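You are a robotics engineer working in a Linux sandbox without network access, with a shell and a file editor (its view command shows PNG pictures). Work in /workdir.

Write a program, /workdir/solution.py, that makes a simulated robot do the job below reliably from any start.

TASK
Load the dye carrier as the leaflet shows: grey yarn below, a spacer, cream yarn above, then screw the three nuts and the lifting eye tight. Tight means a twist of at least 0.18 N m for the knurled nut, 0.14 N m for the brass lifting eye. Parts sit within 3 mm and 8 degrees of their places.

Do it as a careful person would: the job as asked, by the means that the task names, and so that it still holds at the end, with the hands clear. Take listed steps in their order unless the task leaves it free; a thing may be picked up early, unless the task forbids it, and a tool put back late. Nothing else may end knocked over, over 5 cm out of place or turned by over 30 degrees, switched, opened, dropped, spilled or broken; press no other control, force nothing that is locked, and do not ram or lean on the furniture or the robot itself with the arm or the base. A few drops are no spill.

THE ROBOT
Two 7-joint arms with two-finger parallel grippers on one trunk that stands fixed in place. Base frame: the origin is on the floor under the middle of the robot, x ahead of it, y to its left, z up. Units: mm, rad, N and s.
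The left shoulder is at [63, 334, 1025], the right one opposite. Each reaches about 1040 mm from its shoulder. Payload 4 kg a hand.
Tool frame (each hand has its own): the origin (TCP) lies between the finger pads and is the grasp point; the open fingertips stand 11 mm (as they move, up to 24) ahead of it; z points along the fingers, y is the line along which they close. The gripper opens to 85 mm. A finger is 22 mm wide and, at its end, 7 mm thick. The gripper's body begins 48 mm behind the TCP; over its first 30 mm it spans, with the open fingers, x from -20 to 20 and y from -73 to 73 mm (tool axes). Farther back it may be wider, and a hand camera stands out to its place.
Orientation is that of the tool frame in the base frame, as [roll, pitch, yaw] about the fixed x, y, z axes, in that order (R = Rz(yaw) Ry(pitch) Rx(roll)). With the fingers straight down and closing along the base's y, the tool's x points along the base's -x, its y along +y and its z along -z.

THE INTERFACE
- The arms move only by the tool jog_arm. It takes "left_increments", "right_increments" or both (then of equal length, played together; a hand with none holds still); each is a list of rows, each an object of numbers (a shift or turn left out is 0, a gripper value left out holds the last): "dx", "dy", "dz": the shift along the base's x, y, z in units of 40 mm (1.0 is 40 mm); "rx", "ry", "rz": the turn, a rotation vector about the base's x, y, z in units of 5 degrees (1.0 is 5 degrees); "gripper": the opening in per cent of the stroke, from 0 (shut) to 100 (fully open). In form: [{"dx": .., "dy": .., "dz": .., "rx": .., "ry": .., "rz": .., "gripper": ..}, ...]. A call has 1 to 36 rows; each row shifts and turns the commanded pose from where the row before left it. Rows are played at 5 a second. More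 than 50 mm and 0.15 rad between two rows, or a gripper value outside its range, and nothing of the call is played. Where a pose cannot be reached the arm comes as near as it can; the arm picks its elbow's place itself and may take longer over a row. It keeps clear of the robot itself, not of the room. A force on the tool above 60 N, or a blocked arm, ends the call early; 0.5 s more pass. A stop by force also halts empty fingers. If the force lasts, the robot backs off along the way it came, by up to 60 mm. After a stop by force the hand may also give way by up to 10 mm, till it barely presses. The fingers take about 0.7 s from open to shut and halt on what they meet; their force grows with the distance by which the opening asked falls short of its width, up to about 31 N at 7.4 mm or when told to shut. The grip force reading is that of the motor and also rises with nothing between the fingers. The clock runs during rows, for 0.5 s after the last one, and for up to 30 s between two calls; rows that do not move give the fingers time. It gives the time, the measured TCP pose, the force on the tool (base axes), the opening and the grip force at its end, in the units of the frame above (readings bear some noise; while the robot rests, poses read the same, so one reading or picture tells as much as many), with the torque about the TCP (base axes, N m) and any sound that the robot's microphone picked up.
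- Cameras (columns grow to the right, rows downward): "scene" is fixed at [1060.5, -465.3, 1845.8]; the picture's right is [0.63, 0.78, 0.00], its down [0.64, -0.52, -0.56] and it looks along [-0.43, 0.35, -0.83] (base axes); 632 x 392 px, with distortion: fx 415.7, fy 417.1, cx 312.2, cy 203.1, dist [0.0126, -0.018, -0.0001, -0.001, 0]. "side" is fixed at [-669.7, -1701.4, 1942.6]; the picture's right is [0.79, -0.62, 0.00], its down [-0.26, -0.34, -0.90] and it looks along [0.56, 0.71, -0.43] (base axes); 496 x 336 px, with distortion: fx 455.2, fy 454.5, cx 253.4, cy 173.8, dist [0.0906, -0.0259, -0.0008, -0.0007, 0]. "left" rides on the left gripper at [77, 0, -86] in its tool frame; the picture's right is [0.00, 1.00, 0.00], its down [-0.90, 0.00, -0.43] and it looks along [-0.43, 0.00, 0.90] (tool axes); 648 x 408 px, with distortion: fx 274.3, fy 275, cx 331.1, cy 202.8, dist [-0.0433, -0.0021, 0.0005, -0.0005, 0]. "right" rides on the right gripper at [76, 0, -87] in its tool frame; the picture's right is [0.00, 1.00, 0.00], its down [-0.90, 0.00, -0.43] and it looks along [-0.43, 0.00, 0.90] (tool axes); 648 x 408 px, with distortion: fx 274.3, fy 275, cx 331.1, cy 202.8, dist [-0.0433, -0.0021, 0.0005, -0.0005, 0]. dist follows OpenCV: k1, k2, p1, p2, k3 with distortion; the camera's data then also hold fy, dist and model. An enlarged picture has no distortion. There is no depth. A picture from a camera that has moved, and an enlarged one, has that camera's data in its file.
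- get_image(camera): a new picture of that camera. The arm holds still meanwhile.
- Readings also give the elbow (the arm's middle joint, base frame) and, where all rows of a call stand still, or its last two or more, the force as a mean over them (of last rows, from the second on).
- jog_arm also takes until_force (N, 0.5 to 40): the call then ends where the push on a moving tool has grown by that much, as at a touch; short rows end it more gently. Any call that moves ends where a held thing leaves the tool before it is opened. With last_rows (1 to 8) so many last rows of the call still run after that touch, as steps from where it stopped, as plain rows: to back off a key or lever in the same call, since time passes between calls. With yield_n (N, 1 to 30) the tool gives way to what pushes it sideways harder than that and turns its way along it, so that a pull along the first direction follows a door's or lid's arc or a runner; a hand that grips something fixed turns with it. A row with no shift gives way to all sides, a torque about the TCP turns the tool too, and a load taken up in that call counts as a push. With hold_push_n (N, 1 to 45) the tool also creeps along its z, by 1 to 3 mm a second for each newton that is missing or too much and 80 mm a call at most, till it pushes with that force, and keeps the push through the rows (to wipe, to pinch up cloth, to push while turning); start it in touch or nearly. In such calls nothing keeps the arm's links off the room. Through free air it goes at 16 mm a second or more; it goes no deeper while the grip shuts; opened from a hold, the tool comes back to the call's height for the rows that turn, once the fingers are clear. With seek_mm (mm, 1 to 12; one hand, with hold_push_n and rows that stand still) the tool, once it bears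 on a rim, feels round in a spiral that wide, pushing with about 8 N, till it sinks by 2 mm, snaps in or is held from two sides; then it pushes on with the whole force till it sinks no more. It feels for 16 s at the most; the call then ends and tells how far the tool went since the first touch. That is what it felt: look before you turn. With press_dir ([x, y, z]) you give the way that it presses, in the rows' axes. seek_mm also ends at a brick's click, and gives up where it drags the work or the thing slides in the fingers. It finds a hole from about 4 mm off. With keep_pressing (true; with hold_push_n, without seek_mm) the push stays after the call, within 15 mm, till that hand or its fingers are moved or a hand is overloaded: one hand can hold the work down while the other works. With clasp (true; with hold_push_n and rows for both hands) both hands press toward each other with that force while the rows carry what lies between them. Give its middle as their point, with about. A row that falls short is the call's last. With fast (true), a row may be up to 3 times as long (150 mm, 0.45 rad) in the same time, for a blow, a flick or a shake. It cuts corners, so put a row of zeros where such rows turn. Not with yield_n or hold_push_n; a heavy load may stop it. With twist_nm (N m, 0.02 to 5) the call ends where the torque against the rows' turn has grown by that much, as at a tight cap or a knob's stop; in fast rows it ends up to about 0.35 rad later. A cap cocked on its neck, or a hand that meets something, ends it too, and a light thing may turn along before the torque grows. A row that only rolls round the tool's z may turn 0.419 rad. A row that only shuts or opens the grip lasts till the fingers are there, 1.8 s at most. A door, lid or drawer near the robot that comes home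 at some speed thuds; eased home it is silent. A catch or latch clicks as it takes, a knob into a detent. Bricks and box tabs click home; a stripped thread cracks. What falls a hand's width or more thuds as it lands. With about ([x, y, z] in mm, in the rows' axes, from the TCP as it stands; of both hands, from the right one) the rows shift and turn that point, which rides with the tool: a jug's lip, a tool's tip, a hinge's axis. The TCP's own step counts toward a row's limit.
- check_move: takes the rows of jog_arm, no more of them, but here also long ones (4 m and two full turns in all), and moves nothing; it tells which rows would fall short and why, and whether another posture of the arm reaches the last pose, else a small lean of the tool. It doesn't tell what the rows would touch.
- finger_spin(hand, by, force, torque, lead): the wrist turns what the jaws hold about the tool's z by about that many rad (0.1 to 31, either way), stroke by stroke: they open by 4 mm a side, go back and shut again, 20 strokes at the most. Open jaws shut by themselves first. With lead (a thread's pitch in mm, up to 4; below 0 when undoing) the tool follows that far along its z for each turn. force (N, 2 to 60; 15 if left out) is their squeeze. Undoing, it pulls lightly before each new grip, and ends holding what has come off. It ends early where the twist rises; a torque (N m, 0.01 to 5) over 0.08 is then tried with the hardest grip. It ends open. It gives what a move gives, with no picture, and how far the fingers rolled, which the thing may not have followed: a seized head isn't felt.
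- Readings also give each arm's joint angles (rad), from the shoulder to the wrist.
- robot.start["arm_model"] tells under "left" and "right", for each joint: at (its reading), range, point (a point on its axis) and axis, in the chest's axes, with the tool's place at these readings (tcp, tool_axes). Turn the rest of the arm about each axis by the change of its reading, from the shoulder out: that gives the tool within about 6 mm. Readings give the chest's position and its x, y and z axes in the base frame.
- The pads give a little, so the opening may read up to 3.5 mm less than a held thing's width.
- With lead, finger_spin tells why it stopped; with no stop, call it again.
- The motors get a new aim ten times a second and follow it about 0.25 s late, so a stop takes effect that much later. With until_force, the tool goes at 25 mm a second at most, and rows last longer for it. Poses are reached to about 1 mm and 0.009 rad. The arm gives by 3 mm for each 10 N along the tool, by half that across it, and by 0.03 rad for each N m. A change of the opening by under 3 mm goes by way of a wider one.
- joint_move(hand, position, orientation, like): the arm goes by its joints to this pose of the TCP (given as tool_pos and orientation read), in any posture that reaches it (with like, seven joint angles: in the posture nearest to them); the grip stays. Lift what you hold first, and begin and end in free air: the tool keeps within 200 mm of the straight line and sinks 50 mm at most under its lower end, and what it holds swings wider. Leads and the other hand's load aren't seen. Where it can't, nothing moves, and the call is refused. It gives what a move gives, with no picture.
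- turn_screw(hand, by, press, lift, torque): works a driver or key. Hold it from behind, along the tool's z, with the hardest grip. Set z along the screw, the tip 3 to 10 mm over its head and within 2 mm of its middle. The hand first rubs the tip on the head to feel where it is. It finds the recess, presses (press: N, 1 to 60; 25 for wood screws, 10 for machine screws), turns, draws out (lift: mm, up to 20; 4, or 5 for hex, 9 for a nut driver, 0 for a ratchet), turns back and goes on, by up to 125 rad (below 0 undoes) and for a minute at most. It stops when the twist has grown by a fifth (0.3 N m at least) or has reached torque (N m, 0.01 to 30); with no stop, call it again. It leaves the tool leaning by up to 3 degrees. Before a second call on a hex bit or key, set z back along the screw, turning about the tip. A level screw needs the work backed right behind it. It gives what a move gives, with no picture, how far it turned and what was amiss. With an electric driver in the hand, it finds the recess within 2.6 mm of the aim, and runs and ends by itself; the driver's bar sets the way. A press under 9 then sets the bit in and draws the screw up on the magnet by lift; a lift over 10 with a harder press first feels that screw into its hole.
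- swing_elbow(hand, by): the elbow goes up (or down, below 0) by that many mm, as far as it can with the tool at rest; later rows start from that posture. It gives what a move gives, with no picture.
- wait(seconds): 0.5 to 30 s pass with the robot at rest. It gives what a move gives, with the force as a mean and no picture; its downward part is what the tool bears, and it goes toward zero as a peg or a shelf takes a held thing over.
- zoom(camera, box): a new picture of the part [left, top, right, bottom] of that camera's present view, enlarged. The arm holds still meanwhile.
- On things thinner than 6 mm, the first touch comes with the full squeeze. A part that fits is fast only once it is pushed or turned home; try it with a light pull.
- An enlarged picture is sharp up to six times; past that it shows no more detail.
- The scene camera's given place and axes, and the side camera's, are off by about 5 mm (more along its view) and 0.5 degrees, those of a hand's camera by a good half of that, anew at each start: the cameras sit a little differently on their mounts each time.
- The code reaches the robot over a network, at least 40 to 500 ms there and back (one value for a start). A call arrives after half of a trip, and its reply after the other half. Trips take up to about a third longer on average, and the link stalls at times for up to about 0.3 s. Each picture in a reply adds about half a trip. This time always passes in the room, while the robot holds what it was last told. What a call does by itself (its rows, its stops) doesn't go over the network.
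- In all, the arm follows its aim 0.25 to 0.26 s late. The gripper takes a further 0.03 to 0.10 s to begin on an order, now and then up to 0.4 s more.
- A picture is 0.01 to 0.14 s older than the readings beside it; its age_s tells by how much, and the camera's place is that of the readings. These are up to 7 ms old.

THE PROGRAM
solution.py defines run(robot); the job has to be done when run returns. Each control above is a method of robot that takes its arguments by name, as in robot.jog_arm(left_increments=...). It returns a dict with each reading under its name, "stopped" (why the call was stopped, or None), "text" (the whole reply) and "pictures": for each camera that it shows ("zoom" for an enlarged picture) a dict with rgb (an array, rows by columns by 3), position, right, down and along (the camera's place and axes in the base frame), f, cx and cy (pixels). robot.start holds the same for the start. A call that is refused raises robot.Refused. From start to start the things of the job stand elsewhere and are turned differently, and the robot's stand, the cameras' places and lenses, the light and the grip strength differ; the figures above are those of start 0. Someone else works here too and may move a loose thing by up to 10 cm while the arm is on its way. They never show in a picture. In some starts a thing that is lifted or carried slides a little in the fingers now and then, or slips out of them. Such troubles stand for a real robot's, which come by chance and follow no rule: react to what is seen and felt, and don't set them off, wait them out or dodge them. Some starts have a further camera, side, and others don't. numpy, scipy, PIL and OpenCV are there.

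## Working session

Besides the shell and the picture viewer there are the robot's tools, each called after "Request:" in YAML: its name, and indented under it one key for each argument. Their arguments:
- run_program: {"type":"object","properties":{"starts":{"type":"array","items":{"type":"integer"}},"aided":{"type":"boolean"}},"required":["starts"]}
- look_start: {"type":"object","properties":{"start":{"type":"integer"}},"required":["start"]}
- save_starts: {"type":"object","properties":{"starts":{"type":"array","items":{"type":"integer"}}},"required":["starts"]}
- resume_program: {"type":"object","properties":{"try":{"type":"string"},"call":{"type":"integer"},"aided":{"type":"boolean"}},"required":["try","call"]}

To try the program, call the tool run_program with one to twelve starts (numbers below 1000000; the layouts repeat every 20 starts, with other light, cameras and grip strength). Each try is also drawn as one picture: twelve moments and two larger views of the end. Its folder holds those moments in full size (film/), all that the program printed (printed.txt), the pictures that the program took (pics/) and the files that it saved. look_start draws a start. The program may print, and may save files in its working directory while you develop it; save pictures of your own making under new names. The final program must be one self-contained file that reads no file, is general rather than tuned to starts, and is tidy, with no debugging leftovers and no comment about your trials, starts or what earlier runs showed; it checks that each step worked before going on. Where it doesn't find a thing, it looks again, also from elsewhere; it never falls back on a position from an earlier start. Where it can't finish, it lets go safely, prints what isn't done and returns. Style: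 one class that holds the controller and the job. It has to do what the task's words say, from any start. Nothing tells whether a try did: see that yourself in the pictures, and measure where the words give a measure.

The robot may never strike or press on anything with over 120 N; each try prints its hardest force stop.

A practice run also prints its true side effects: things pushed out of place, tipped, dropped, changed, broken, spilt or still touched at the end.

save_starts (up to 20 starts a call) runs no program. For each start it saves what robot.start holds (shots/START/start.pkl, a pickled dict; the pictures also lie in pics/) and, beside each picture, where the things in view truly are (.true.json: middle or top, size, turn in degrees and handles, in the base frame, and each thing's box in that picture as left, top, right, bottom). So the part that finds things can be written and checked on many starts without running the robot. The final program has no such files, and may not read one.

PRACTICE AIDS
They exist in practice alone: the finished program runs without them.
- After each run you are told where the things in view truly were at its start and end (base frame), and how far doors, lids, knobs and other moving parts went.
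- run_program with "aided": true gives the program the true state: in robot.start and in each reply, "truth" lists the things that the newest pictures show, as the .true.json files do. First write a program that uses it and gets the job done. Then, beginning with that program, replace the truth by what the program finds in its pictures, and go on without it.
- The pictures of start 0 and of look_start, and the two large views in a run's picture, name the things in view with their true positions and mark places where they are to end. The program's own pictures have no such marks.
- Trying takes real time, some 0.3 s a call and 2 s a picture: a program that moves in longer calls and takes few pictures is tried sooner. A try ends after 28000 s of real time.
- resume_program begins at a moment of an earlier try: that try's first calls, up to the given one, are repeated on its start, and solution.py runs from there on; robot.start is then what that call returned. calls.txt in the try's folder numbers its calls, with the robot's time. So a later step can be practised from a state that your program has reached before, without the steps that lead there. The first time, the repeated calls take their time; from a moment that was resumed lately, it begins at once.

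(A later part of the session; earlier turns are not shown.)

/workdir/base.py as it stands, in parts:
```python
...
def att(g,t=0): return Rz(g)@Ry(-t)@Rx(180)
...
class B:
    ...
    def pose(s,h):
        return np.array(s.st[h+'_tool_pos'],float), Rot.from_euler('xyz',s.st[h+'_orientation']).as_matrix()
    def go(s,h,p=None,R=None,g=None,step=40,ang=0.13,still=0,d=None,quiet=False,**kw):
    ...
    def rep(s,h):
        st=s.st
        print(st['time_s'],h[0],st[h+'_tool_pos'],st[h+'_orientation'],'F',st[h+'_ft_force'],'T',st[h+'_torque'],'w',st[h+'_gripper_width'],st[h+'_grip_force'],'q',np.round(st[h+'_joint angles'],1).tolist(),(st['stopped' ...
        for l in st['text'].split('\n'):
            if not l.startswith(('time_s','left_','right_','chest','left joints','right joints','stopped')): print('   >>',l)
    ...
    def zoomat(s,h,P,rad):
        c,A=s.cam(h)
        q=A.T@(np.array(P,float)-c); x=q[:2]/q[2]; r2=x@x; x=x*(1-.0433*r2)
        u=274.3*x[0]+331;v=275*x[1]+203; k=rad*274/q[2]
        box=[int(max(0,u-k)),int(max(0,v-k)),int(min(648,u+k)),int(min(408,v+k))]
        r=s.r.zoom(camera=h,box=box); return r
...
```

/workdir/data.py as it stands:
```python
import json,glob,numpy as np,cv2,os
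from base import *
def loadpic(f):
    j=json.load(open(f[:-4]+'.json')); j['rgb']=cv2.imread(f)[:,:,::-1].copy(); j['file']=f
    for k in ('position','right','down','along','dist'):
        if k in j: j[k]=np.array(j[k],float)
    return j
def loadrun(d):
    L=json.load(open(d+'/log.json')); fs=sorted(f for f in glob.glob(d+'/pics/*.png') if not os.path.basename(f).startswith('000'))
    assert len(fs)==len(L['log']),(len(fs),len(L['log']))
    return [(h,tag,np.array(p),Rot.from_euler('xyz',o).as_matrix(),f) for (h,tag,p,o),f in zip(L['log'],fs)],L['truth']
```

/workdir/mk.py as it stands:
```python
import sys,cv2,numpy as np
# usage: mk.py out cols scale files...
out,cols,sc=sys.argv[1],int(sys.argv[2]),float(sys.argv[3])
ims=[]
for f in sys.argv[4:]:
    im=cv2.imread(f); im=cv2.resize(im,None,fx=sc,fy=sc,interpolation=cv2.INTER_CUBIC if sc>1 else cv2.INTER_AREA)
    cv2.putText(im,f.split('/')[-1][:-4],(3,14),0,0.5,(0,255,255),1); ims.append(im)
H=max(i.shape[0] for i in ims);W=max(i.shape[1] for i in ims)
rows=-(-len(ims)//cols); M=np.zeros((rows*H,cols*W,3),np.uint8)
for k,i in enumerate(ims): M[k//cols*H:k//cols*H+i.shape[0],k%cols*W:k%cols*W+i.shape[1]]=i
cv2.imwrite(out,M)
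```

View /tmp/a.png

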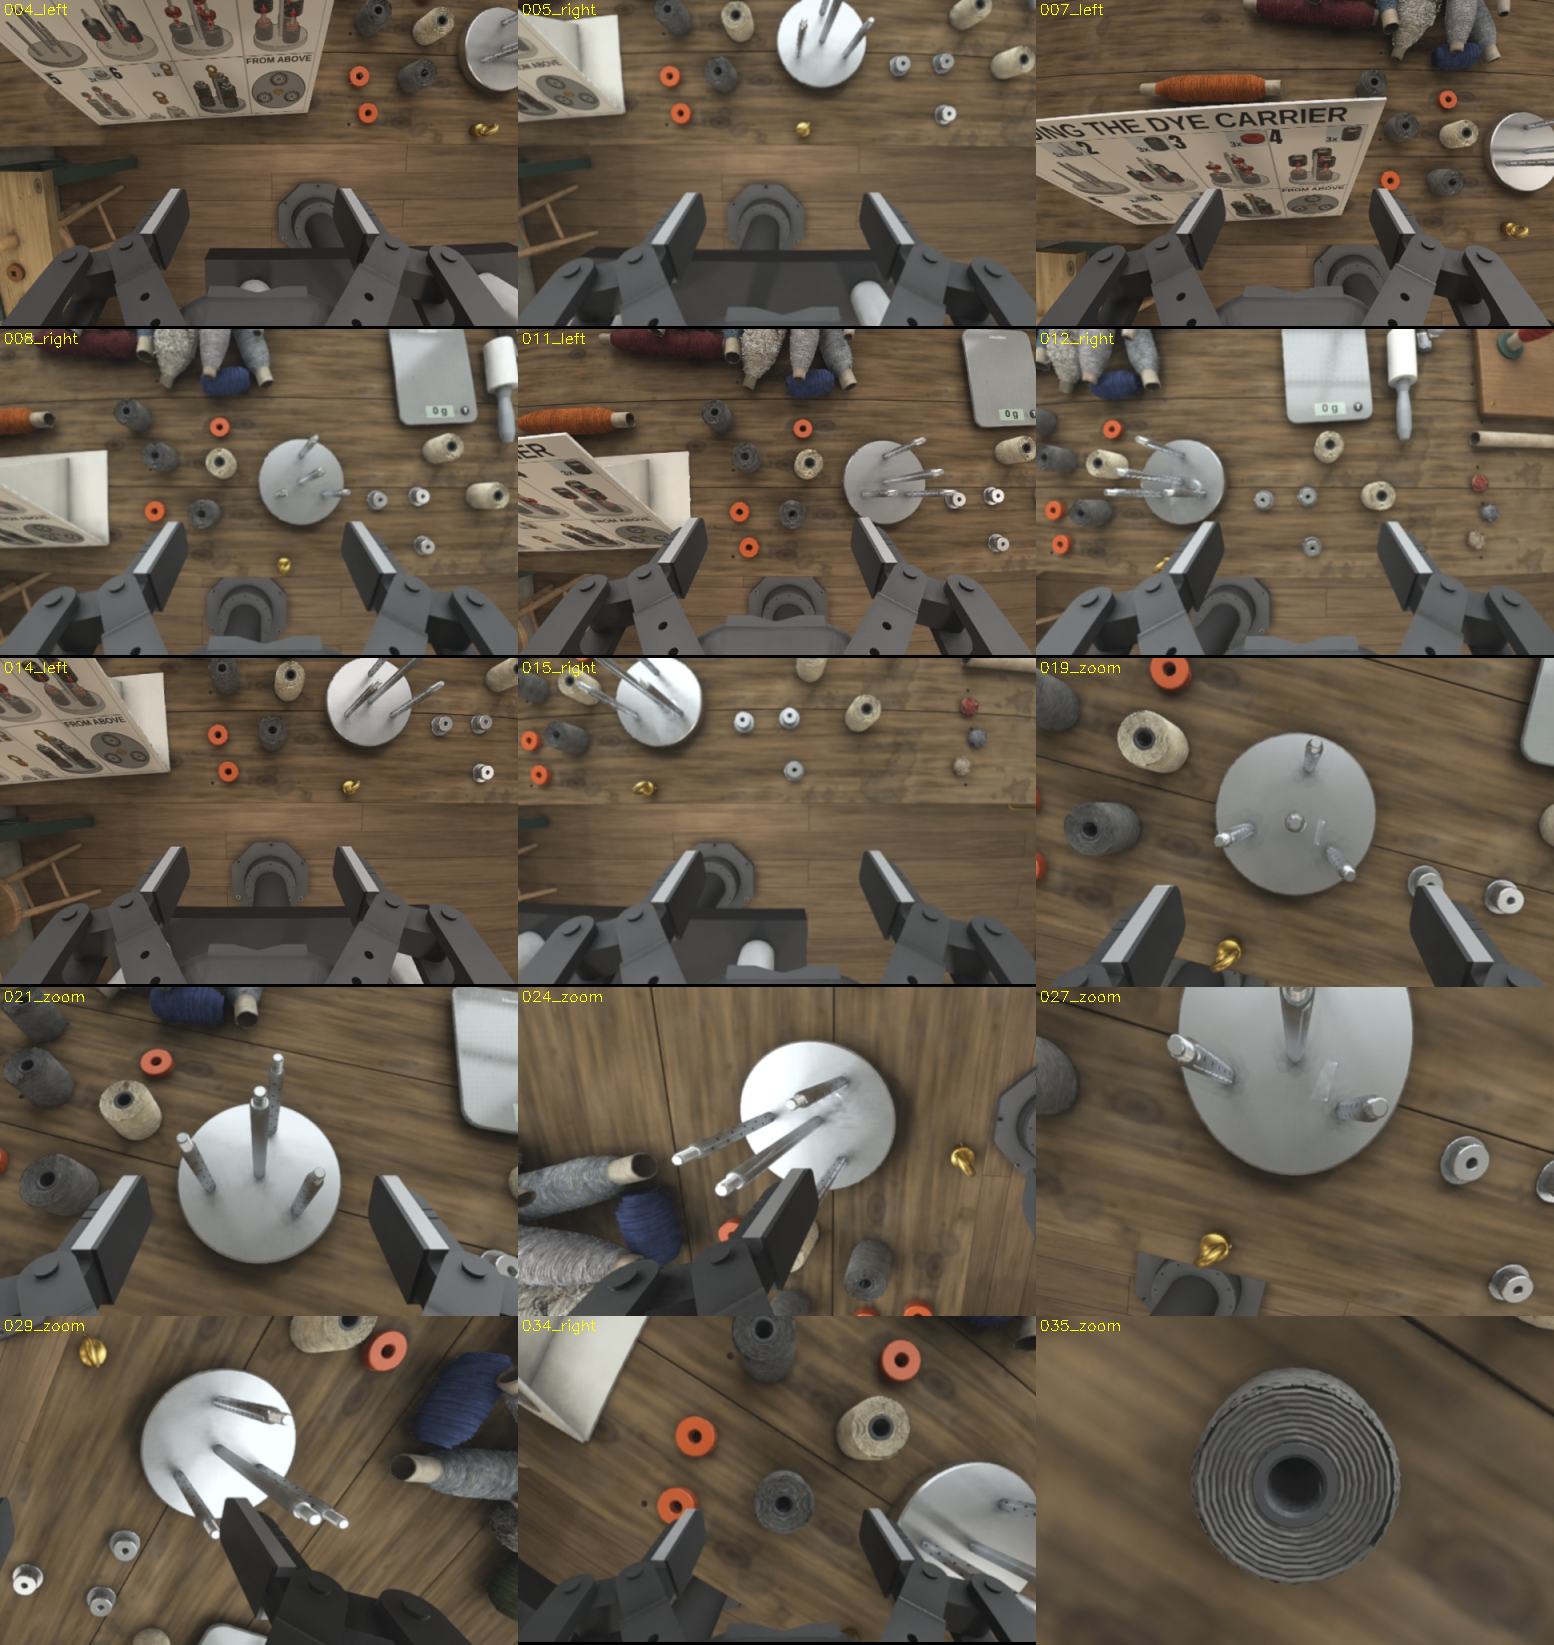

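```bash
cd /workdir && cat leaf.py; python3 - <<'E'
from data import *
import glob
for s in range(12):
    try: L,T=loadrun(f'runs/008_start{s}')
    except Exception as e: print(s,'x'); continue
    names=sorted(set(t['name'] for t in T))
    if s in(0,1): 
        for t in T:
            if t['name'].split()[-1] not in('package','spacer','nut','eye'): print('   ',t['name'],t['centre'],t['size'],t['yaw'],t['foot_top_z'])
    print(s,[(t['centre'],t['yaw']) for t in T if t['name'] in('leaflet','dye carrier')], len([t for t in T if t['name'].split()[-1] in('package','spacer','nut','eye')]))
E
python3 mk.py /tmp/a.png 2 1.2 runs/008_start0/pics/008_right.png runs/008_start0/pics/011_left.png runs/008_start0/pics/000_scene.png runs/008_start2/pics/000_scene.png
```

```text
import pickle, json, numpy as np, glob
for s in range(20):
    T={}
    for f in glob.glob(f'shots/{s}/pics/*.true.json'):
        for x in json.load(open(f))['things']:
            if 'size' in x: T[(x['name'],tuple(x['centre']))]=x
    L=[x for x in T.values() if x['name']=='leaflet']; C=[x for x in T.values() if x['name']=='dye carrier']
    P=[x for x in T.values() if x['name'].split()[-1] in('package','spacer','nut','eye')]
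    o=f"{s} n={len(P)} C={C[0]['centre'][:2] if C else None}"
    xy=np.array([p['centre'][:2] for p in P]); r=np.array([p['size'][0]/2 for p in P])
    D=np.linalg.norm(xy[:,None]-xy[None],axis=2)-r[:,None]-r[None]+np.eye(len(P))*999
    o+=f" mingap {D.min():.0f}"
    if C:
        d=xy-C[0]['centre'][:2]; o+=f" gapC {(np.linalg.norm(d,axis=1)-82-r).min():.0f} dx {d[:,0].min()} {d[:,0].max()} dy {d[:,1].min()} {d[:,1].max()}"
    if L:
        l=L[0];a=np.radians(l['yaw']);u=np.array([np.cos(a),np.sin(a)]);v=np.array([-u[1],u[0]])
        d=xy-l['centre'][:2]; q=np.c_[np.abs(d@u)-210,np.abs(d@v)-96.5]; g=np.linalg.norm(np.maximum(q,0),axis=1)
        k=g.argmin(); o+=f" leaf {l['centre'][:2]} {l['yaw']} nearest {P[k]['name'][:6]} {g[k]:.0f} {q[k].round()}"
    print(o)
    dye carrier [660.0, -170.0, 939.0] [164.0, 164.0, 178.0] -90.0 [850.0, 1028.0]
    leaflet [619.0, 430.0, 983.0] [420.0, 193.0, 265.0] -87.0 [850.0, 1115.0]
    rust yarn cop [785.0, 475.0, 876.0] [51.0, 51.0, 280.0] 83.0 [850.0, 901.0]
    navy yarn ball [856.0, -24.0, 873.0] [48.0, 48.0, 90.0] -173.0 [844.0, 902.0]
    denim heather yarn cop [955.0, -65.0, 875.0] [52.0, 52.0, 227.0] -70.0 [843.0, 907.0]
    lint roller [852.0, -599.0, 876.0] [220.0, 29.0, 29.0] 0.0 [859.0, 892.0]
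    wad of wool waste [660.0, -765.0, 857.0] [32.0, 32.0, 14.0] -90.0 [850.0, 864.0]
0 [([660.0, -170.0, 939.0], -90.0), ([619.0, 430.0, 983.0], -87.0)] 13
    dye carrier [660.0, -170.0, 939.0] [164.0, 164.0, 178.0] -90.0 [850.0, 1028.0]
    leaflet [618.0, 416.0, 983.0] [420.0, 193.0, 265.0] -85.0 [850.0, 1115.0]
    rust yarn cop [785.0, 475.0, 876.0] [51.0, 51.0, 280.0] 83.0 [850.0, 901.0]
    navy yarn ball [856.0, -24.0, 873.0] [48.0, 48.0, 90.0] -173.0 [844.0, 902.0]
    lint roller [852.0, -599.0, 876.0] [220.0, 29.0, 29.0] 0.0 [859.0, 892.0]
    yarn scale [890.0, -450.0, 859.0] [170.0, 220.0, 18.0] -86.0 [850.0, 868.0]
1 [([660.0, -170.0, 939.0], -90.0), ([618.0, 416.0, 983.0], -85.0)] 13
2 [([551.0, 436.0, 983.0], -88.0), ([610.0, -120.0, 939.0], -90.0)] 13
3 [([560.0, -70.0, 939.0], -90.0), ([529.0, 499.0, 983.0], -92.0)] 13
4 [([610.0, -170.0, 939.0], -90.0), ([554.0, 438.0, 983.0], -90.0)] 13
5 [([610.0, -20.0, 939.0], -90.0), ([559.0, 569.0, 983.0], -87.0)] 13
6 [([610.0, -20.0, 939.0], -90.0), ([570.0, 568.0, 983.0], -84.0)] 13
7 x
8 [([560.0, -120.0, 939.0], -90.0), ([506.0, 481.0, 983.0], -87.0)] 13
9 [([610.0, -120.0, 939.0], -90.0), ([533.0, 449.0, 983.0], -90.0)] 13
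10 [([610.0, -70.0, 939.0], -90.0), ([580.0, 506.0, 983.0], -94.0)] 13
11 [([660.0, 30.0, 939.0], -90.0), ([590.0, 620.0, 983.0], -89.0)] 13
```

View /tmp/a.png

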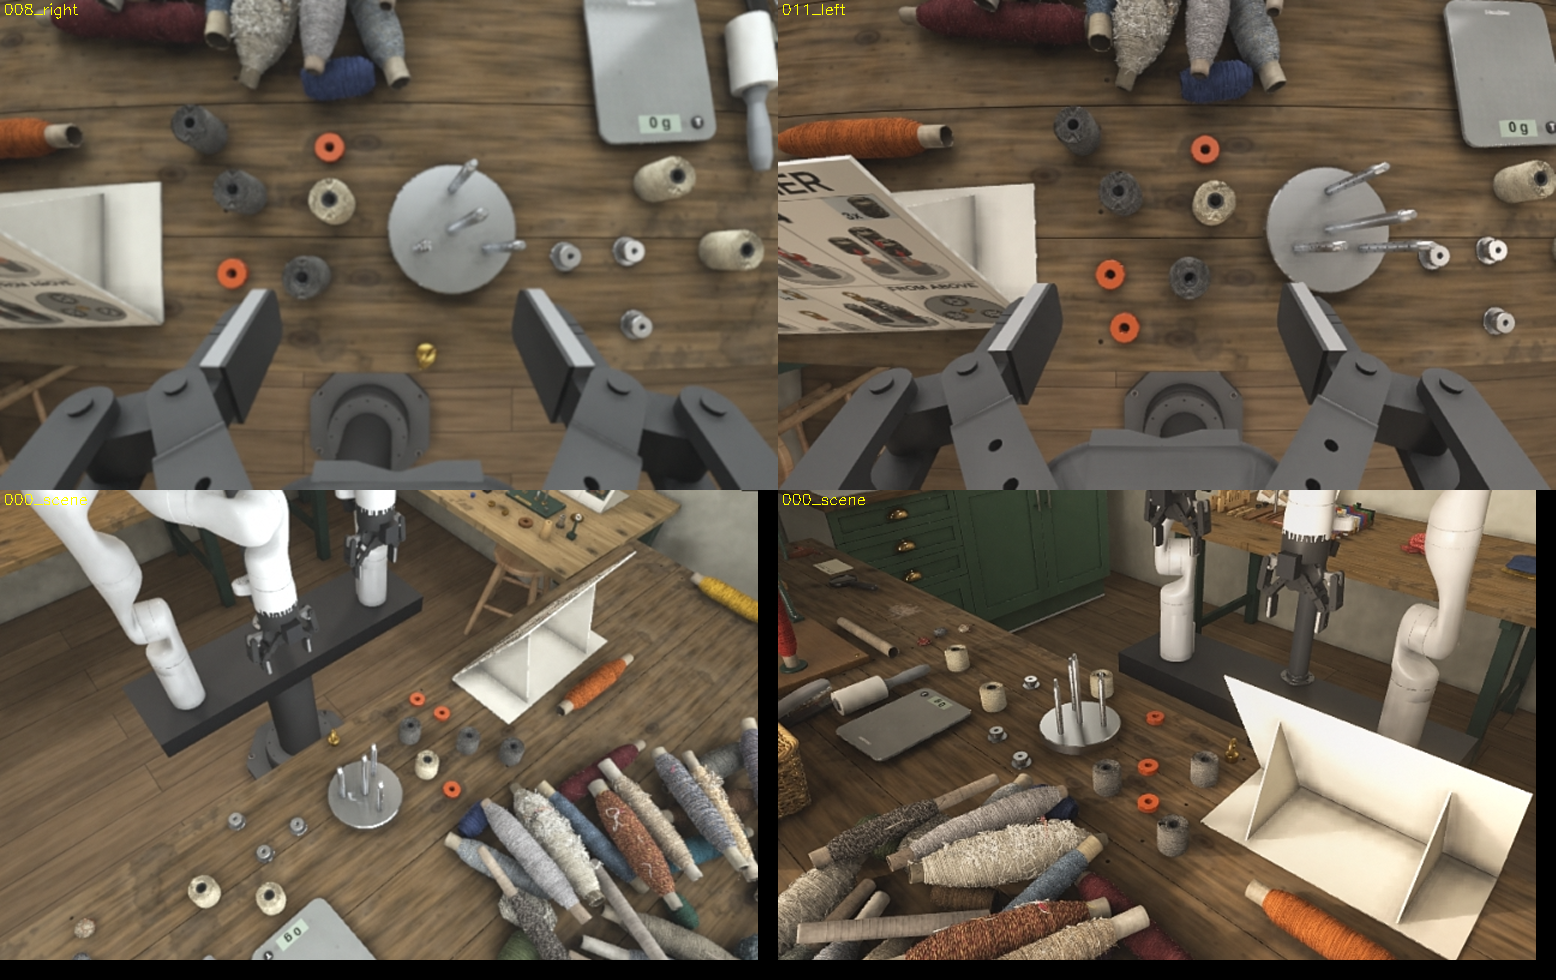

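```bash
cd /workdir && python3 - <<'E'
from data import *
def proj(j,P):
    A=np.array([j['right'],j['down'],j['along']]); 
    uv,_=cv2.projectPoints((np.atleast_2d(P)-j['position'])@A.T,np.zeros(3),np.zeros(3),np.array([[j['f'],0,j['cx']],[0,j.get('fy',j['f']),j['cy']],[0,0,1]]),j.get('dist',np.zeros(5)))
    return uv[:,0]
fs=[]
for s,idx in((0,(2,3,4)),(3,(2,3,4))):
    L,T=loadrun(f'runs/008_start{s}'); l=[t for t in T if t['name']=='leaflet'][0]
    a=np.radians(l['yaw']); u=np.array([np.cos(a),np.sin(a),0]); v=np.array([-u[1],u[0],0]); c=np.array(l['centre']); c[2]=850
    for i in idx:
        j=loadpic(L[i][4]); im=j['rgb'][:,:,::-1].copy()
        pt=lambda a,b,z:c+a*u+b*v+[0,0,z]
        for A,Bb in [((210,-96,3),(210,96,3)),((210,96,3),(-210,96,3)),((210,-96,3),(-210,-96,3)),((210,-96,3),(210,43,265)),((210,43,265),(-210,43,265))]:
            P=np.linspace(pt(*A),pt(*Bb),20)
            for q in proj(j,P): 
                if abs(q).max()<2000: cv2.circle(im,tuple(q.round().astype(int)),1,(0,0,255),-1)
        cv2.imwrite(f'/tmp/l{s}{i}.png',im); fs.append(f'/tmp/l{s}{i}.png')
import os; os.system('python3 mk.py /tmp/a.png 3 0.8 '+' '.join(fs))
E
```

```text
(no output)
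```

View /tmp/a.png

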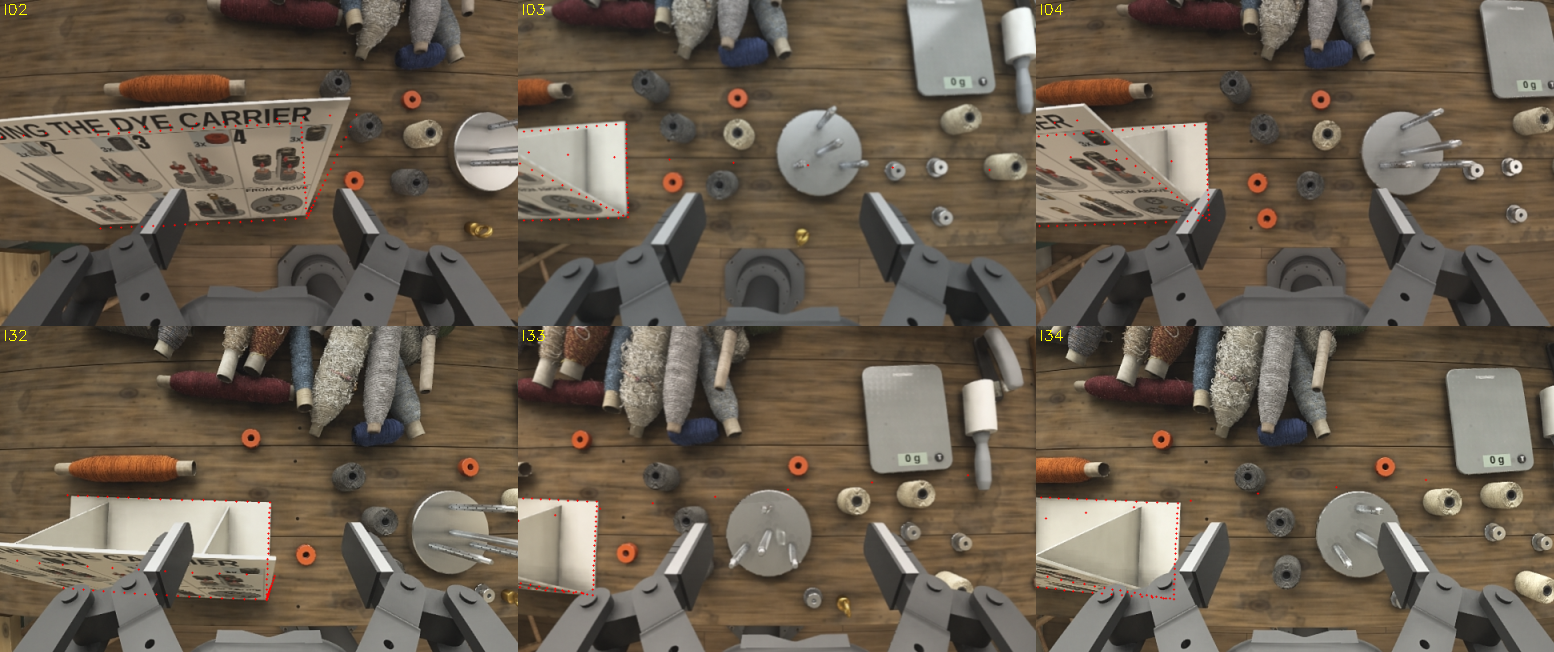

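```bash
cd /workdir && cat base.py > solution.py && cat >> solution.py <<'E'
def run(robot):
    b=B(robot); A=np.array
    T={}
    for t in robot.start['truth']: T[t['name']]=t
    def jm(h,p,R,like):
        try:
            b.st=robot.joint_move(hand=h,position=list(map(float,p)),orientation=list(map(float,Rot.from_matrix(R).as_euler('xyz'))),like=like); b.cmd[h]=b.pose(h); b.rep(h); print('  elbow',b.st[h+'_elbow'])
        except robot.Refused as e: print('refused',h,str(e)[:300])
    for h in('left','right'): b.rep(h)
    for h,sg in(('left',1),('right',-1)):
        jm(h,(400,sg*300,1230),att(0,10),[0,0.15,0,1.3,0,1.5,0])
E
```

```text
(no output)
```

Request:
run_program:
  starts: [0,1,7,9]
  aided: true

```text
start 0: the program ran to its end; ended at 17 s after 2 calls; force stops 0; side effects: none; picture: runs/009_start0/film.png
truly, at the start (base frame, mm): grey yarn package middle [788.0, 158.0, 874.0], turned 81.0 degrees; cream yarn package middle [693.0, -18.0, 874.0], turned -165.0 degrees; orange spacer middle [769.0, -10.0, 856.0], turned -63.0 degrees; grey yarn package middle [599.0, 13.0, 874.0], turned -96.0 degrees; cream yarn package middle [725.0, -452.0, 874.0], turned 163.0 degrees; orange spacer middle [601.0, 117.0, 856.0], turned -59.0 degrees; grey yarn package middle [705.0, 100.0, 874.0], turned -82.0 degrees; cream yarn package middle [633.0, -545.0, 874.0], turned -52.0 degrees; orange spacer middle [531.0, 98.0, 856.0], turned -135.0 degrees; knurled nut middle [625.0, -326.0, 859.0], turned -55.0 degrees; knurled nut middle [632.0, -413.0, 859.0], turned -120.0 degrees; knurled nut middle [533.0, -422.0, 859.0], turned -38.0 degrees; brass lifting eye middle [500.0, -138.0, 875.0], turned -46.0 degrees; dye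 carrier middle [660.0, -170.0, 939.0], turned -90.0 degrees
truly, at the end (base frame, mm): grey yarn package middle [788.0, 158.0, 874.0], turned 81.0 degrees; cream yarn package middle [693.0, -18.0, 874.0], turned -165.0 degrees; orange spacer middle [769.0, -10.0, 856.0], turned -63.0 degrees; grey yarn package middle [599.0, 13.0, 874.0], turned -96.0 degrees; cream yarn package middle [725.0, -452.0, 874.0], turned 163.0 degrees; orange spacer middle [601.0, 117.0, 856.0], turned -59.0 degrees; grey yarn package middle [705.0, 100.0, 874.0], turned -82.0 degrees; cream yarn package middle [633.0, -545.0, 874.0], turned -52.0 degrees; orange spacer middle [531.0, 98.0, 856.0], turned -135.0 degrees; knurled nut middle [625.0, -326.0, 859.0], turned -55.0 degrees; knurled nut middle [632.0, -413.0, 859.0], turned -120.0 degrees; knurled nut middle [533.0, -422.0, 859.0], turned -38.0 degrees; brass lifting eye middle [500.0, -138.0, 875.0], turned -46.0 degrees; leaflet middle [619.0, 430.0, 983.0], turned -87.0 degrees
0.0 l [363.9, 95.1, 1160.8] [-3.142, 0.0, 3.142] F [0.1, -0.2, 0.0] T [0.01, 0.01, 0.01] w 85.2 0.1 q [0.6, 0.2, -0.0, 1.3, 0.0, 1.7, 2.5] 
0.0 r [424.3, -177.4, 1110.7] [3.141, 0.0, -3.141] F [0.5, -0.1, 0.0] T [-0.01, 0.03, 0.02] w 85.2 0.1 q [-0.3, 0.3, -1.0, 1.4, 0.3, 1.5, 2.5] 
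8.2 l [400.1, 299.9, 1230.1] [-3.14, -0.178, -0.003] F [0.3, -0.5, -0.2] T [0.0, 0.01, 0.02] w 85.2 0.1 q [0.0, -0.0, -0.1, 1.3, 0.0, 1.7, -0.1] 
  elbow [47.2, 335.6, 1443.7]
16.5 r [400.1, -299.8, 1229.8] [3.14, -0.174, 0.002] F [0.0, -0.4, 1.5] T [0.0, 0.01, -0.01] w 85.2 0.1 q [-0.2, -0.0, -0.3, 1.3, 0.0, 1.7, -0.1] 
  elbow [47.2, -332.8, 1446.5]

start 1: the program ran to its end; ended at 16 s after 2 calls; force stops 0; side effects: none; picture: runs/009_start1/film.png
truly, at the start (base frame, mm): grey yarn package middle [778.0, 104.0, 874.0], turned 144.0 degrees; cream yarn package middle [520.0, -152.0, 874.0], turned 5.0 degrees; orange spacer middle [644.0, -41.0, 856.0], turned -1.0 degrees; grey yarn package middle [571.0, 95.0, 874.0], turned -169.0 degrees; cream yarn package middle [817.0, -284.0, 874.0], turned 101.0 degrees; orange spacer middle [731.0, -37.0, 856.0], turned 61.0 degrees; grey yarn package middle [654.0, 65.0, 874.0], turned -135.0 degrees; cream yarn package middle [667.0, -474.0, 874.0], turned 102.0 degrees; orange spacer middle [569.0, 2.0, 856.0], turned 117.0 degrees; knurled nut middle [706.0, -297.0, 859.0], turned 148.0 degrees; knurled nut middle [634.0, -395.0, 859.0], turned -9.0 degrees; knurled nut middle [541.0, -313.0, 859.0], turned 4.0 degrees; brass lifting eye middle [593.0, -461.0, 875.0], turned 23.0 degrees; dye carrier middle [660.0, -170.0, 939.0], turned -90.0 degrees
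truly, at the end (base frame, mm): grey yarn package middle [778.0, 104.0, 874.0], turned 144.0 degrees; cream yarn package middle [520.0, -152.0, 874.0], turned 5.0 degrees; orange spacer middle [644.0, -41.0, 856.0], turned -1.0 degrees; grey yarn package middle [571.0, 95.0, 874.0], turned -169.0 degrees; cream yarn package middle [817.0, -284.0, 874.0], turned 101.0 degrees; orange spacer middle [731.0, -37.0, 856.0], turned 61.0 degrees; grey yarn package middle [654.0, 65.0, 874.0], turned -135.0 degrees; cream yarn package middle [667.0, -474.0, 874.0], turned 102.0 degrees; orange spacer middle [569.0, 2.0, 856.0], turned 117.0 degrees; knurled nut middle [706.0, -297.0, 859.0], turned 148.0 degrees; knurled nut middle [634.0, -395.0, 859.0], turned -9.0 degrees; knurled nut middle [541.0, -313.0, 859.0], turned 4.0 degrees; brass lifting eye middle [593.0, -461.0, 875.0], turned 23.0 degrees; leaflet middle [618.0, 416.0, 983.0], turned -85.0 degrees
0.0 l [368.2, 77.2, 1160.6] [3.142, 0.0, 3.142] F [-0.6, 0.1, 0.0] T [-0.01, 0.0, 0.02] w 85.3 0.2 q [0.6, 0.2, -0.1, 1.3, 0.0, 1.7, 2.4] 
0.0 r [366.9, -277.7, 1146.1] [3.141, 0.0, 3.142] F [-0.2, -0.7, 1.5] T [-0.04, 0.02, -0.02] w 85.4 0.0 q [2.0, -0.5, 1.2, 1.6, 0.5, 1.8, 2.3] 
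8.1 l [400.1, 300.0, 1230.1] [-3.138, -0.174, -0.004] F [1.4, -0.4, -0.4] T [-0.03, 0.0, -0.01] w 85.3 0.0 q [0.3, -0.0, 0.2, 1.3, 0.0, 1.7, -0.1] 
  elbow [46.5, 338.8, 1444.5]
16.0 r [400.4, -300.1, 1229.4] [3.138, -0.173, 0.002] F [0.4, -0.1, 0.7] T [-0.04, 0.02, 0.02] w 85.4 0.1 q [0.2, -0.0, 0.1, 1.3, 0.0, 1.7, -0.1] 
  elbow [48.4, -337.3, 1446.6]

start 7: the program ran to its end; ended at 15 s after 2 calls; force stops 0; side effects: none; picture: runs/009_start7/film.png
truly, at the start (base frame, mm): grey yarn package middle [831.0, -93.0, 874.0], turned 179.0 degrees; cream yarn package middle [539.0, -409.0, 874.0], turned 99.0 degrees; orange spacer middle [522.0, -231.0, 856.0], turned 151.0 degrees; grey yarn package middle [556.0, 160.0, 874.0], turned -21.0 degrees; cream yarn package middle [514.0, -104.0, 874.0], turned -41.0 degrees; orange spacer middle [580.0, 62.0, 856.0], turned 43.0 degrees; grey yarn package middle [622.0, 252.0, 874.0], turned 28.0 degrees; cream yarn package middle [606.0, -242.0, 874.0], turned -82.0 degrees; orange spacer middle [665.0, 106.0, 856.0], turned -37.0 degrees; knurled nut middle [708.0, -210.0, 859.0], turned 34.0 degrees; knurled nut middle [650.0, -481.0, 859.0], turned -117.0 degrees; knurled nut middle [721.0, -322.0, 859.0], turned 30.0 degrees; brass lifting eye middle [585.0, -329.0, 875.0], turned -80.0 degrees; leaflet middle [615.0, 529.0, 983.0], turned -89.0 degrees; wad of wool waste middle [545.0, -655.0, 857.0], turned 10.0 degrees
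truly, at the end (base frame, mm): grey yarn package middle [831.0, -93.0, 874.0], turned 179.0 degrees; cream yarn package middle [539.0, -409.0, 874.0], turned 99.0 degrees; orange spacer middle [522.0, -231.0, 856.0], turned 151.0 degrees; grey yarn package middle [556.0, 160.0, 874.0], turned -21.0 degrees; cream yarn package middle [514.0, -104.0, 874.0], turned -41.0 degrees; orange spacer middle [580.0, 62.0, 856.0], turned 43.0 degrees; grey yarn package middle [622.0, 252.0, 874.0], turned 28.0 degrees; cream yarn package middle [606.0, -242.0, 874.0], turned -82.0 degrees; orange spacer middle [665.0, 106.0, 856.0], turned -37.0 degrees; knurled nut middle [708.0, -210.0, 859.0], turned 34.0 degrees; knurled nut middle [650.0, -481.0, 859.0], turned -117.0 degrees; knurled nut middle [721.0, -322.0, 859.0], turned 30.0 degrees; brass lifting eye middle [585.0, -329.0, 875.0], turned -80.0 degrees; leaflet middle [615.0, 529.0, 983.0], turned -89.0 degrees
0.0 l [332.3, 550.0, 1135.0] [-3.142, 0.0, -3.141] F [-1.2, -0.2, 0.3] T [0.03, -0.02, -0.01] w 85.2 0.0 q [-0.5, 0.1, 0.2, 1.5, -0.0, 1.6, -2.4] 
0.0 r [296.5, -588.1, 1174.7] [3.141, 0.0, -3.141] F [-0.4, -0.6, -0.3] T [-0.02, 0.01, 0.01] w 85.0 0.0 q [-0.3, 0.1, 0.6, 1.4, -0.0, 1.7, -2.2] 
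7.6 l [399.7, 299.5, 1230.2] [3.14, -0.174, 0.002] F [-0.3, 0.1, 0.2] T [0.0, 0.01, 0.02] w 85.2 0.1 q [-0.1, -0.0, -0.2, 1.3, 0.0, 1.7, -0.1] 
  elbow [47.5, 333.5, 1445.4]
14.6 r [400.2, -299.4, 1230.7] [-3.138, -0.173, -0.002] F [0.1, 0.0, 0.3] T [-0.01, 0.01, 0.03] w 85.0 0.1 q [0.1, -0.0, 0.0, 1.3, 0.0, 1.7, -0.1] 
  elbow [46.0, -338.5, 1445.0]

start 9: the program ran to its end; ended at 16 s after 2 calls; force stops 0; side effects: none; picture: runs/009_start9/film.png
truly, at the start (base frame, mm): grey yarn package middle [521.0, 14.0, 874.0], turned 175.0 degrees; cream yarn package middle [484.0, -474.0, 874.0], turned -102.0 degrees; orange spacer middle [771.0, -134.0, 856.0], turned 59.0 degrees; grey yarn package middle [607.0, 64.0, 874.0], turned 85.0 degrees; cream yarn package middle [753.0, -241.0, 874.0], turned -20.0 degrees; orange spacer middle [489.0, 92.0, 856.0], turned -12.0 degrees; grey yarn package middle [691.0, 191.0, 874.0], turned -178.0 degrees; cream yarn package middle [635.0, -448.0, 874.0], turned -18.0 degrees; orange spacer middle [587.0, 190.0, 856.0], turned -54.0 degrees; knurled nut middle [641.0, -559.0, 859.0], turned -33.0 degrees; knurled nut middle [625.0, -274.0, 859.0], turned -23.0 degrees; knurled nut middle [488.0, -317.0, 859.0], turned -68.0 degrees; brass lifting eye middle [494.0, -202.0, 875.0], turned 5.0 degrees; dye carrier middle [610.0, -120.0, 939.0], turned -90.0 degrees; navy yarn ball middle [806.0, 26.0, 873.0], turned -173.0 degrees; leaflet middle [533.0, 449.0, 983.0], turned -90.0 degrees
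truly, at the end (base frame, mm): grey yarn package middle [521.0, 14.0, 874.0], turned 175.0 degrees; cream yarn package middle [484.0, -474.0, 874.0], turned -102.0 degrees; orange spacer middle [771.0, -134.0, 856.0], turned 59.0 degrees; grey yarn package middle [607.0, 64.0, 874.0], turned 85.0 degrees; cream yarn package middle [753.0, -241.0, 874.0], turned -20.0 degrees; orange spacer middle [489.0, 92.0, 856.0], turned -12.0 degrees; grey yarn package middle [691.0, 191.0, 874.0], turned -178.0 degrees; cream yarn package middle [635.0, -448.0, 874.0], turned -18.0 degrees; orange spacer middle [587.0, 190.0, 856.0], turned -54.0 degrees; knurled nut middle [641.0, -559.0, 859.0], turned -33.0 degrees; knurled nut middle [625.0, -274.0, 859.0], turned -23.0 degrees; knurled nut middle [488.0, -317.0, 859.0], turned -68.0 degrees; brass lifting eye middle [494.0, -202.0, 875.0], turned 5.0 degrees; leaflet middle [533.0, 449.0, 983.0], turned -90.0 degrees
0.0 l [455.3, 64.0, 1079.5] [3.141, 0.0, 3.142] F [-0.6, -0.2, 0.3] T [-0.02, -0.02, 0.02] w 85.2 0.1 q [0.5, 0.4, -0.1, 1.2, 0.0, 1.5, 2.5] 
0.0 r [373.5, -269.1, 1191.8] [3.142, 0.002, 3.14] F [-1.0, -0.4, 0.1] T [-0.03, 0.04, 0.0] w 85.3 0.1 q [2.1, -0.4, 1.3, 1.4, 0.4, 1.9, 2.4] 
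8.3 l [400.0, 299.9, 1229.6] [-3.138, -0.175, -0.002] F [-0.4, 1.1, 0.3] T [0.01, -0.04, -0.01] w 85.2 0.0 q [0.2, -0.0, 0.1, 1.3, 0.0, 1.7, -0.1] 
  elbow [49.1, 337.4, 1446.9]
16.3 r [399.6, -299.8, 1230.2] [3.138, -0.176, 0.003] F [-0.1, 0.5, 0.3] T [0.0, 0.01, -0.01] w 85.3 0.0 q [0.3, -0.0, 0.2, 1.3, 0.0, 1.7, -0.1] 
  elbow [46.0, -339.0, 1446.4]
```

```bash
cd /workdir && cat base.py > solution.py && cat >> solution.py <<'E'
import sys
def run(robot):
    sys.stdout=open('log.txt','w')
    b=B(robot); A=np.array; h='right'
    def jm(h,p,R,like):
        b.st=robot.joint_move(hand=h,position=list(map(float,p)),orientation=list(map(float,Rot.from_matrix(R).as_euler('xyz'))),like=like); b.cmd[h]=b.pose(h); b.rep(h)
    def tr():
        r=robot.get_image(camera='scene'); print('    ',[(t['name'][:6],t['centre'],t['yaw'],t['tilt']) for t in r['truth'] if 'eye' in t['name'] or 'carrier' in t['name']])
    def to(p,R=None,**k):
        b.go(h,p,R,quiet=True,**k)
        e=A(p)-b.pose(h)[0]; b.rep(h)
    b.go('left',(330,420,1200))
    jm(h,(420,-250,1150),att(-46,15),[0,0.15,0,1.3,0,1.5,0])
    th=15
    def tcp(P,g): return A(P,float)-att(g,th)[:,2]*23
    to(tcp((500,-138,940),-46),att(-46,th),g=45); b.zoomat(h,(500,-138,875),40)
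    to(tcp((500,-138,859),-46),until_force=5); b.zoomat(h,(500,-138,875),40)
    b.go(h,g=0)
    to(tcp((500,-138,1060),-46)); b.zoomat(h,(500,-138,1076),35)
    to(tcp((660,-170,1047),15),att(15,th)); b.zoomat(h,(660,-170,1050),40); tr()
    to(tcp((660,-170,1020),15),until_force=3,step=2); tr(); b.zoomat(h,(660,-170,1040),40)
    p,R=b.pose(h); z=(p+R[:,2]*23)[2]; print('tip z',z)
    b.go(h,g=46); tr()
    def turn(g0,g1,z0,z1,**k):
        n=int(np.ceil(abs(g1-g0)/8)); rows=[]; p,R=b.cmd[h]
        for i in range(1,n+1):
            g=g0+(g1-g0)*i/n; q=tcp((660,-170,z0+(z1-z0)*i/n),g); Q=att(g,th)
            rows.append(dict(zip(['dx','dy','dz','rx','ry','rz'],map(float,np.r_[(q-p)/40,np.degrees(Rot.from_matrix(Q@R.T).as_rotvec())/5])))); p,R=q,Q
        b.cmd[h]=(p,R); b.st=robot.jog_arm(right_increments=rows,**k)
        if b.st['stopped']: b.cmd[h]=b.pose(h)
        b.rep(h); p,R=b.pose(h); print('      axis',(p+R[:,2]*23).round(1),'g',round(np.degrees(np.arctan2(R[0,1],-R[1,1])),1))
    g=15
    for k in range(34):
        turn(g,60,z,z)
        b.go(h,g=22.5 if k%2==0 else 30.5,still=2)
        turn(60,-30,z,z-.31,twist_nm=0.1); z-=.31; g=-30
        if k%3==0: tr()
        if b.st['stopped']: break
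        b.go(h,g=46)
    tr(); sys.stdout.flush()
E
```

```text
(no output)
```

Request:
run_program:
  starts: [0]
  aided: true

```text
start 0: the program ran to its end; ended at 102 s after 52 calls; force stops 0; side effects: none; picture: runs/010_start0/film.png
truly, at the start (base frame, mm): grey yarn package middle [788.0, 158.0, 874.0], turned 81.0 degrees; cream yarn package middle [693.0, -18.0, 874.0], turned -165.0 degrees; orange spacer middle [769.0, -10.0, 856.0], turned -63.0 degrees; grey yarn package middle [599.0, 13.0, 874.0], turned -96.0 degrees; cream yarn package middle [725.0, -452.0, 874.0], turned 163.0 degrees; orange spacer middle [601.0, 117.0, 856.0], turned -59.0 degrees; grey yarn package middle [705.0, 100.0, 874.0], turned -82.0 degrees; cream yarn package middle [633.0, -545.0, 874.0], turned -52.0 degrees; orange spacer middle [531.0, 98.0, 856.0], turned -135.0 degrees; knurled nut middle [625.0, -326.0, 859.0], turned -55.0 degrees; knurled nut middle [632.0, -413.0, 859.0], turned -120.0 degrees; knurled nut middle [533.0, -422.0, 859.0], turned -38.0 degrees; brass lifting eye middle [500.0, -138.0, 875.0], turned -46.0 degrees; dye carrier middle [660.0, -170.0, 939.0], turned -90.0 degrees
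truly, at the end (base frame, mm): grey yarn package middle [788.0, 158.0, 874.0], turned 81.0 degrees; cream yarn package middle [693.0, -18.0, 874.0], turned -165.0 degrees; orange spacer middle [769.0, -10.0, 856.0], turned -63.0 degrees; grey yarn package middle [599.0, 13.0, 874.0], turned -96.0 degrees; cream yarn package middle [725.0, -452.0, 874.0], turned 163.0 degrees; orange spacer middle [601.0, 117.0, 856.0], turned -59.0 degrees; grey yarn package middle [705.0, 100.0, 874.0], turned -82.0 degrees; cream yarn package middle [633.0, -545.0, 874.0], turned -52.0 degrees; orange spacer middle [531.0, 98.0, 856.0], turned -135.0 degrees; knurled nut middle [625.0, -326.0, 859.0], turned -55.0 degrees; knurled nut middle [632.0, -413.0, 859.0], turned -120.0 degrees; knurled nut middle [533.0, -422.0, 859.0], turned -38.0 degrees; brass lifting eye middle [660.0, -170.0, 1046.0], turned 89.0 degrees; dye carrier middle [660.0, -170.0, 939.0], turned -90.0 degrees; navy yarn ball middle [856.0, -24.0, 873.0], turned -173.0 degrees; denim heather yarn cop middle [955.0, -65.0, 875.0], turned -70.0 degrees
```

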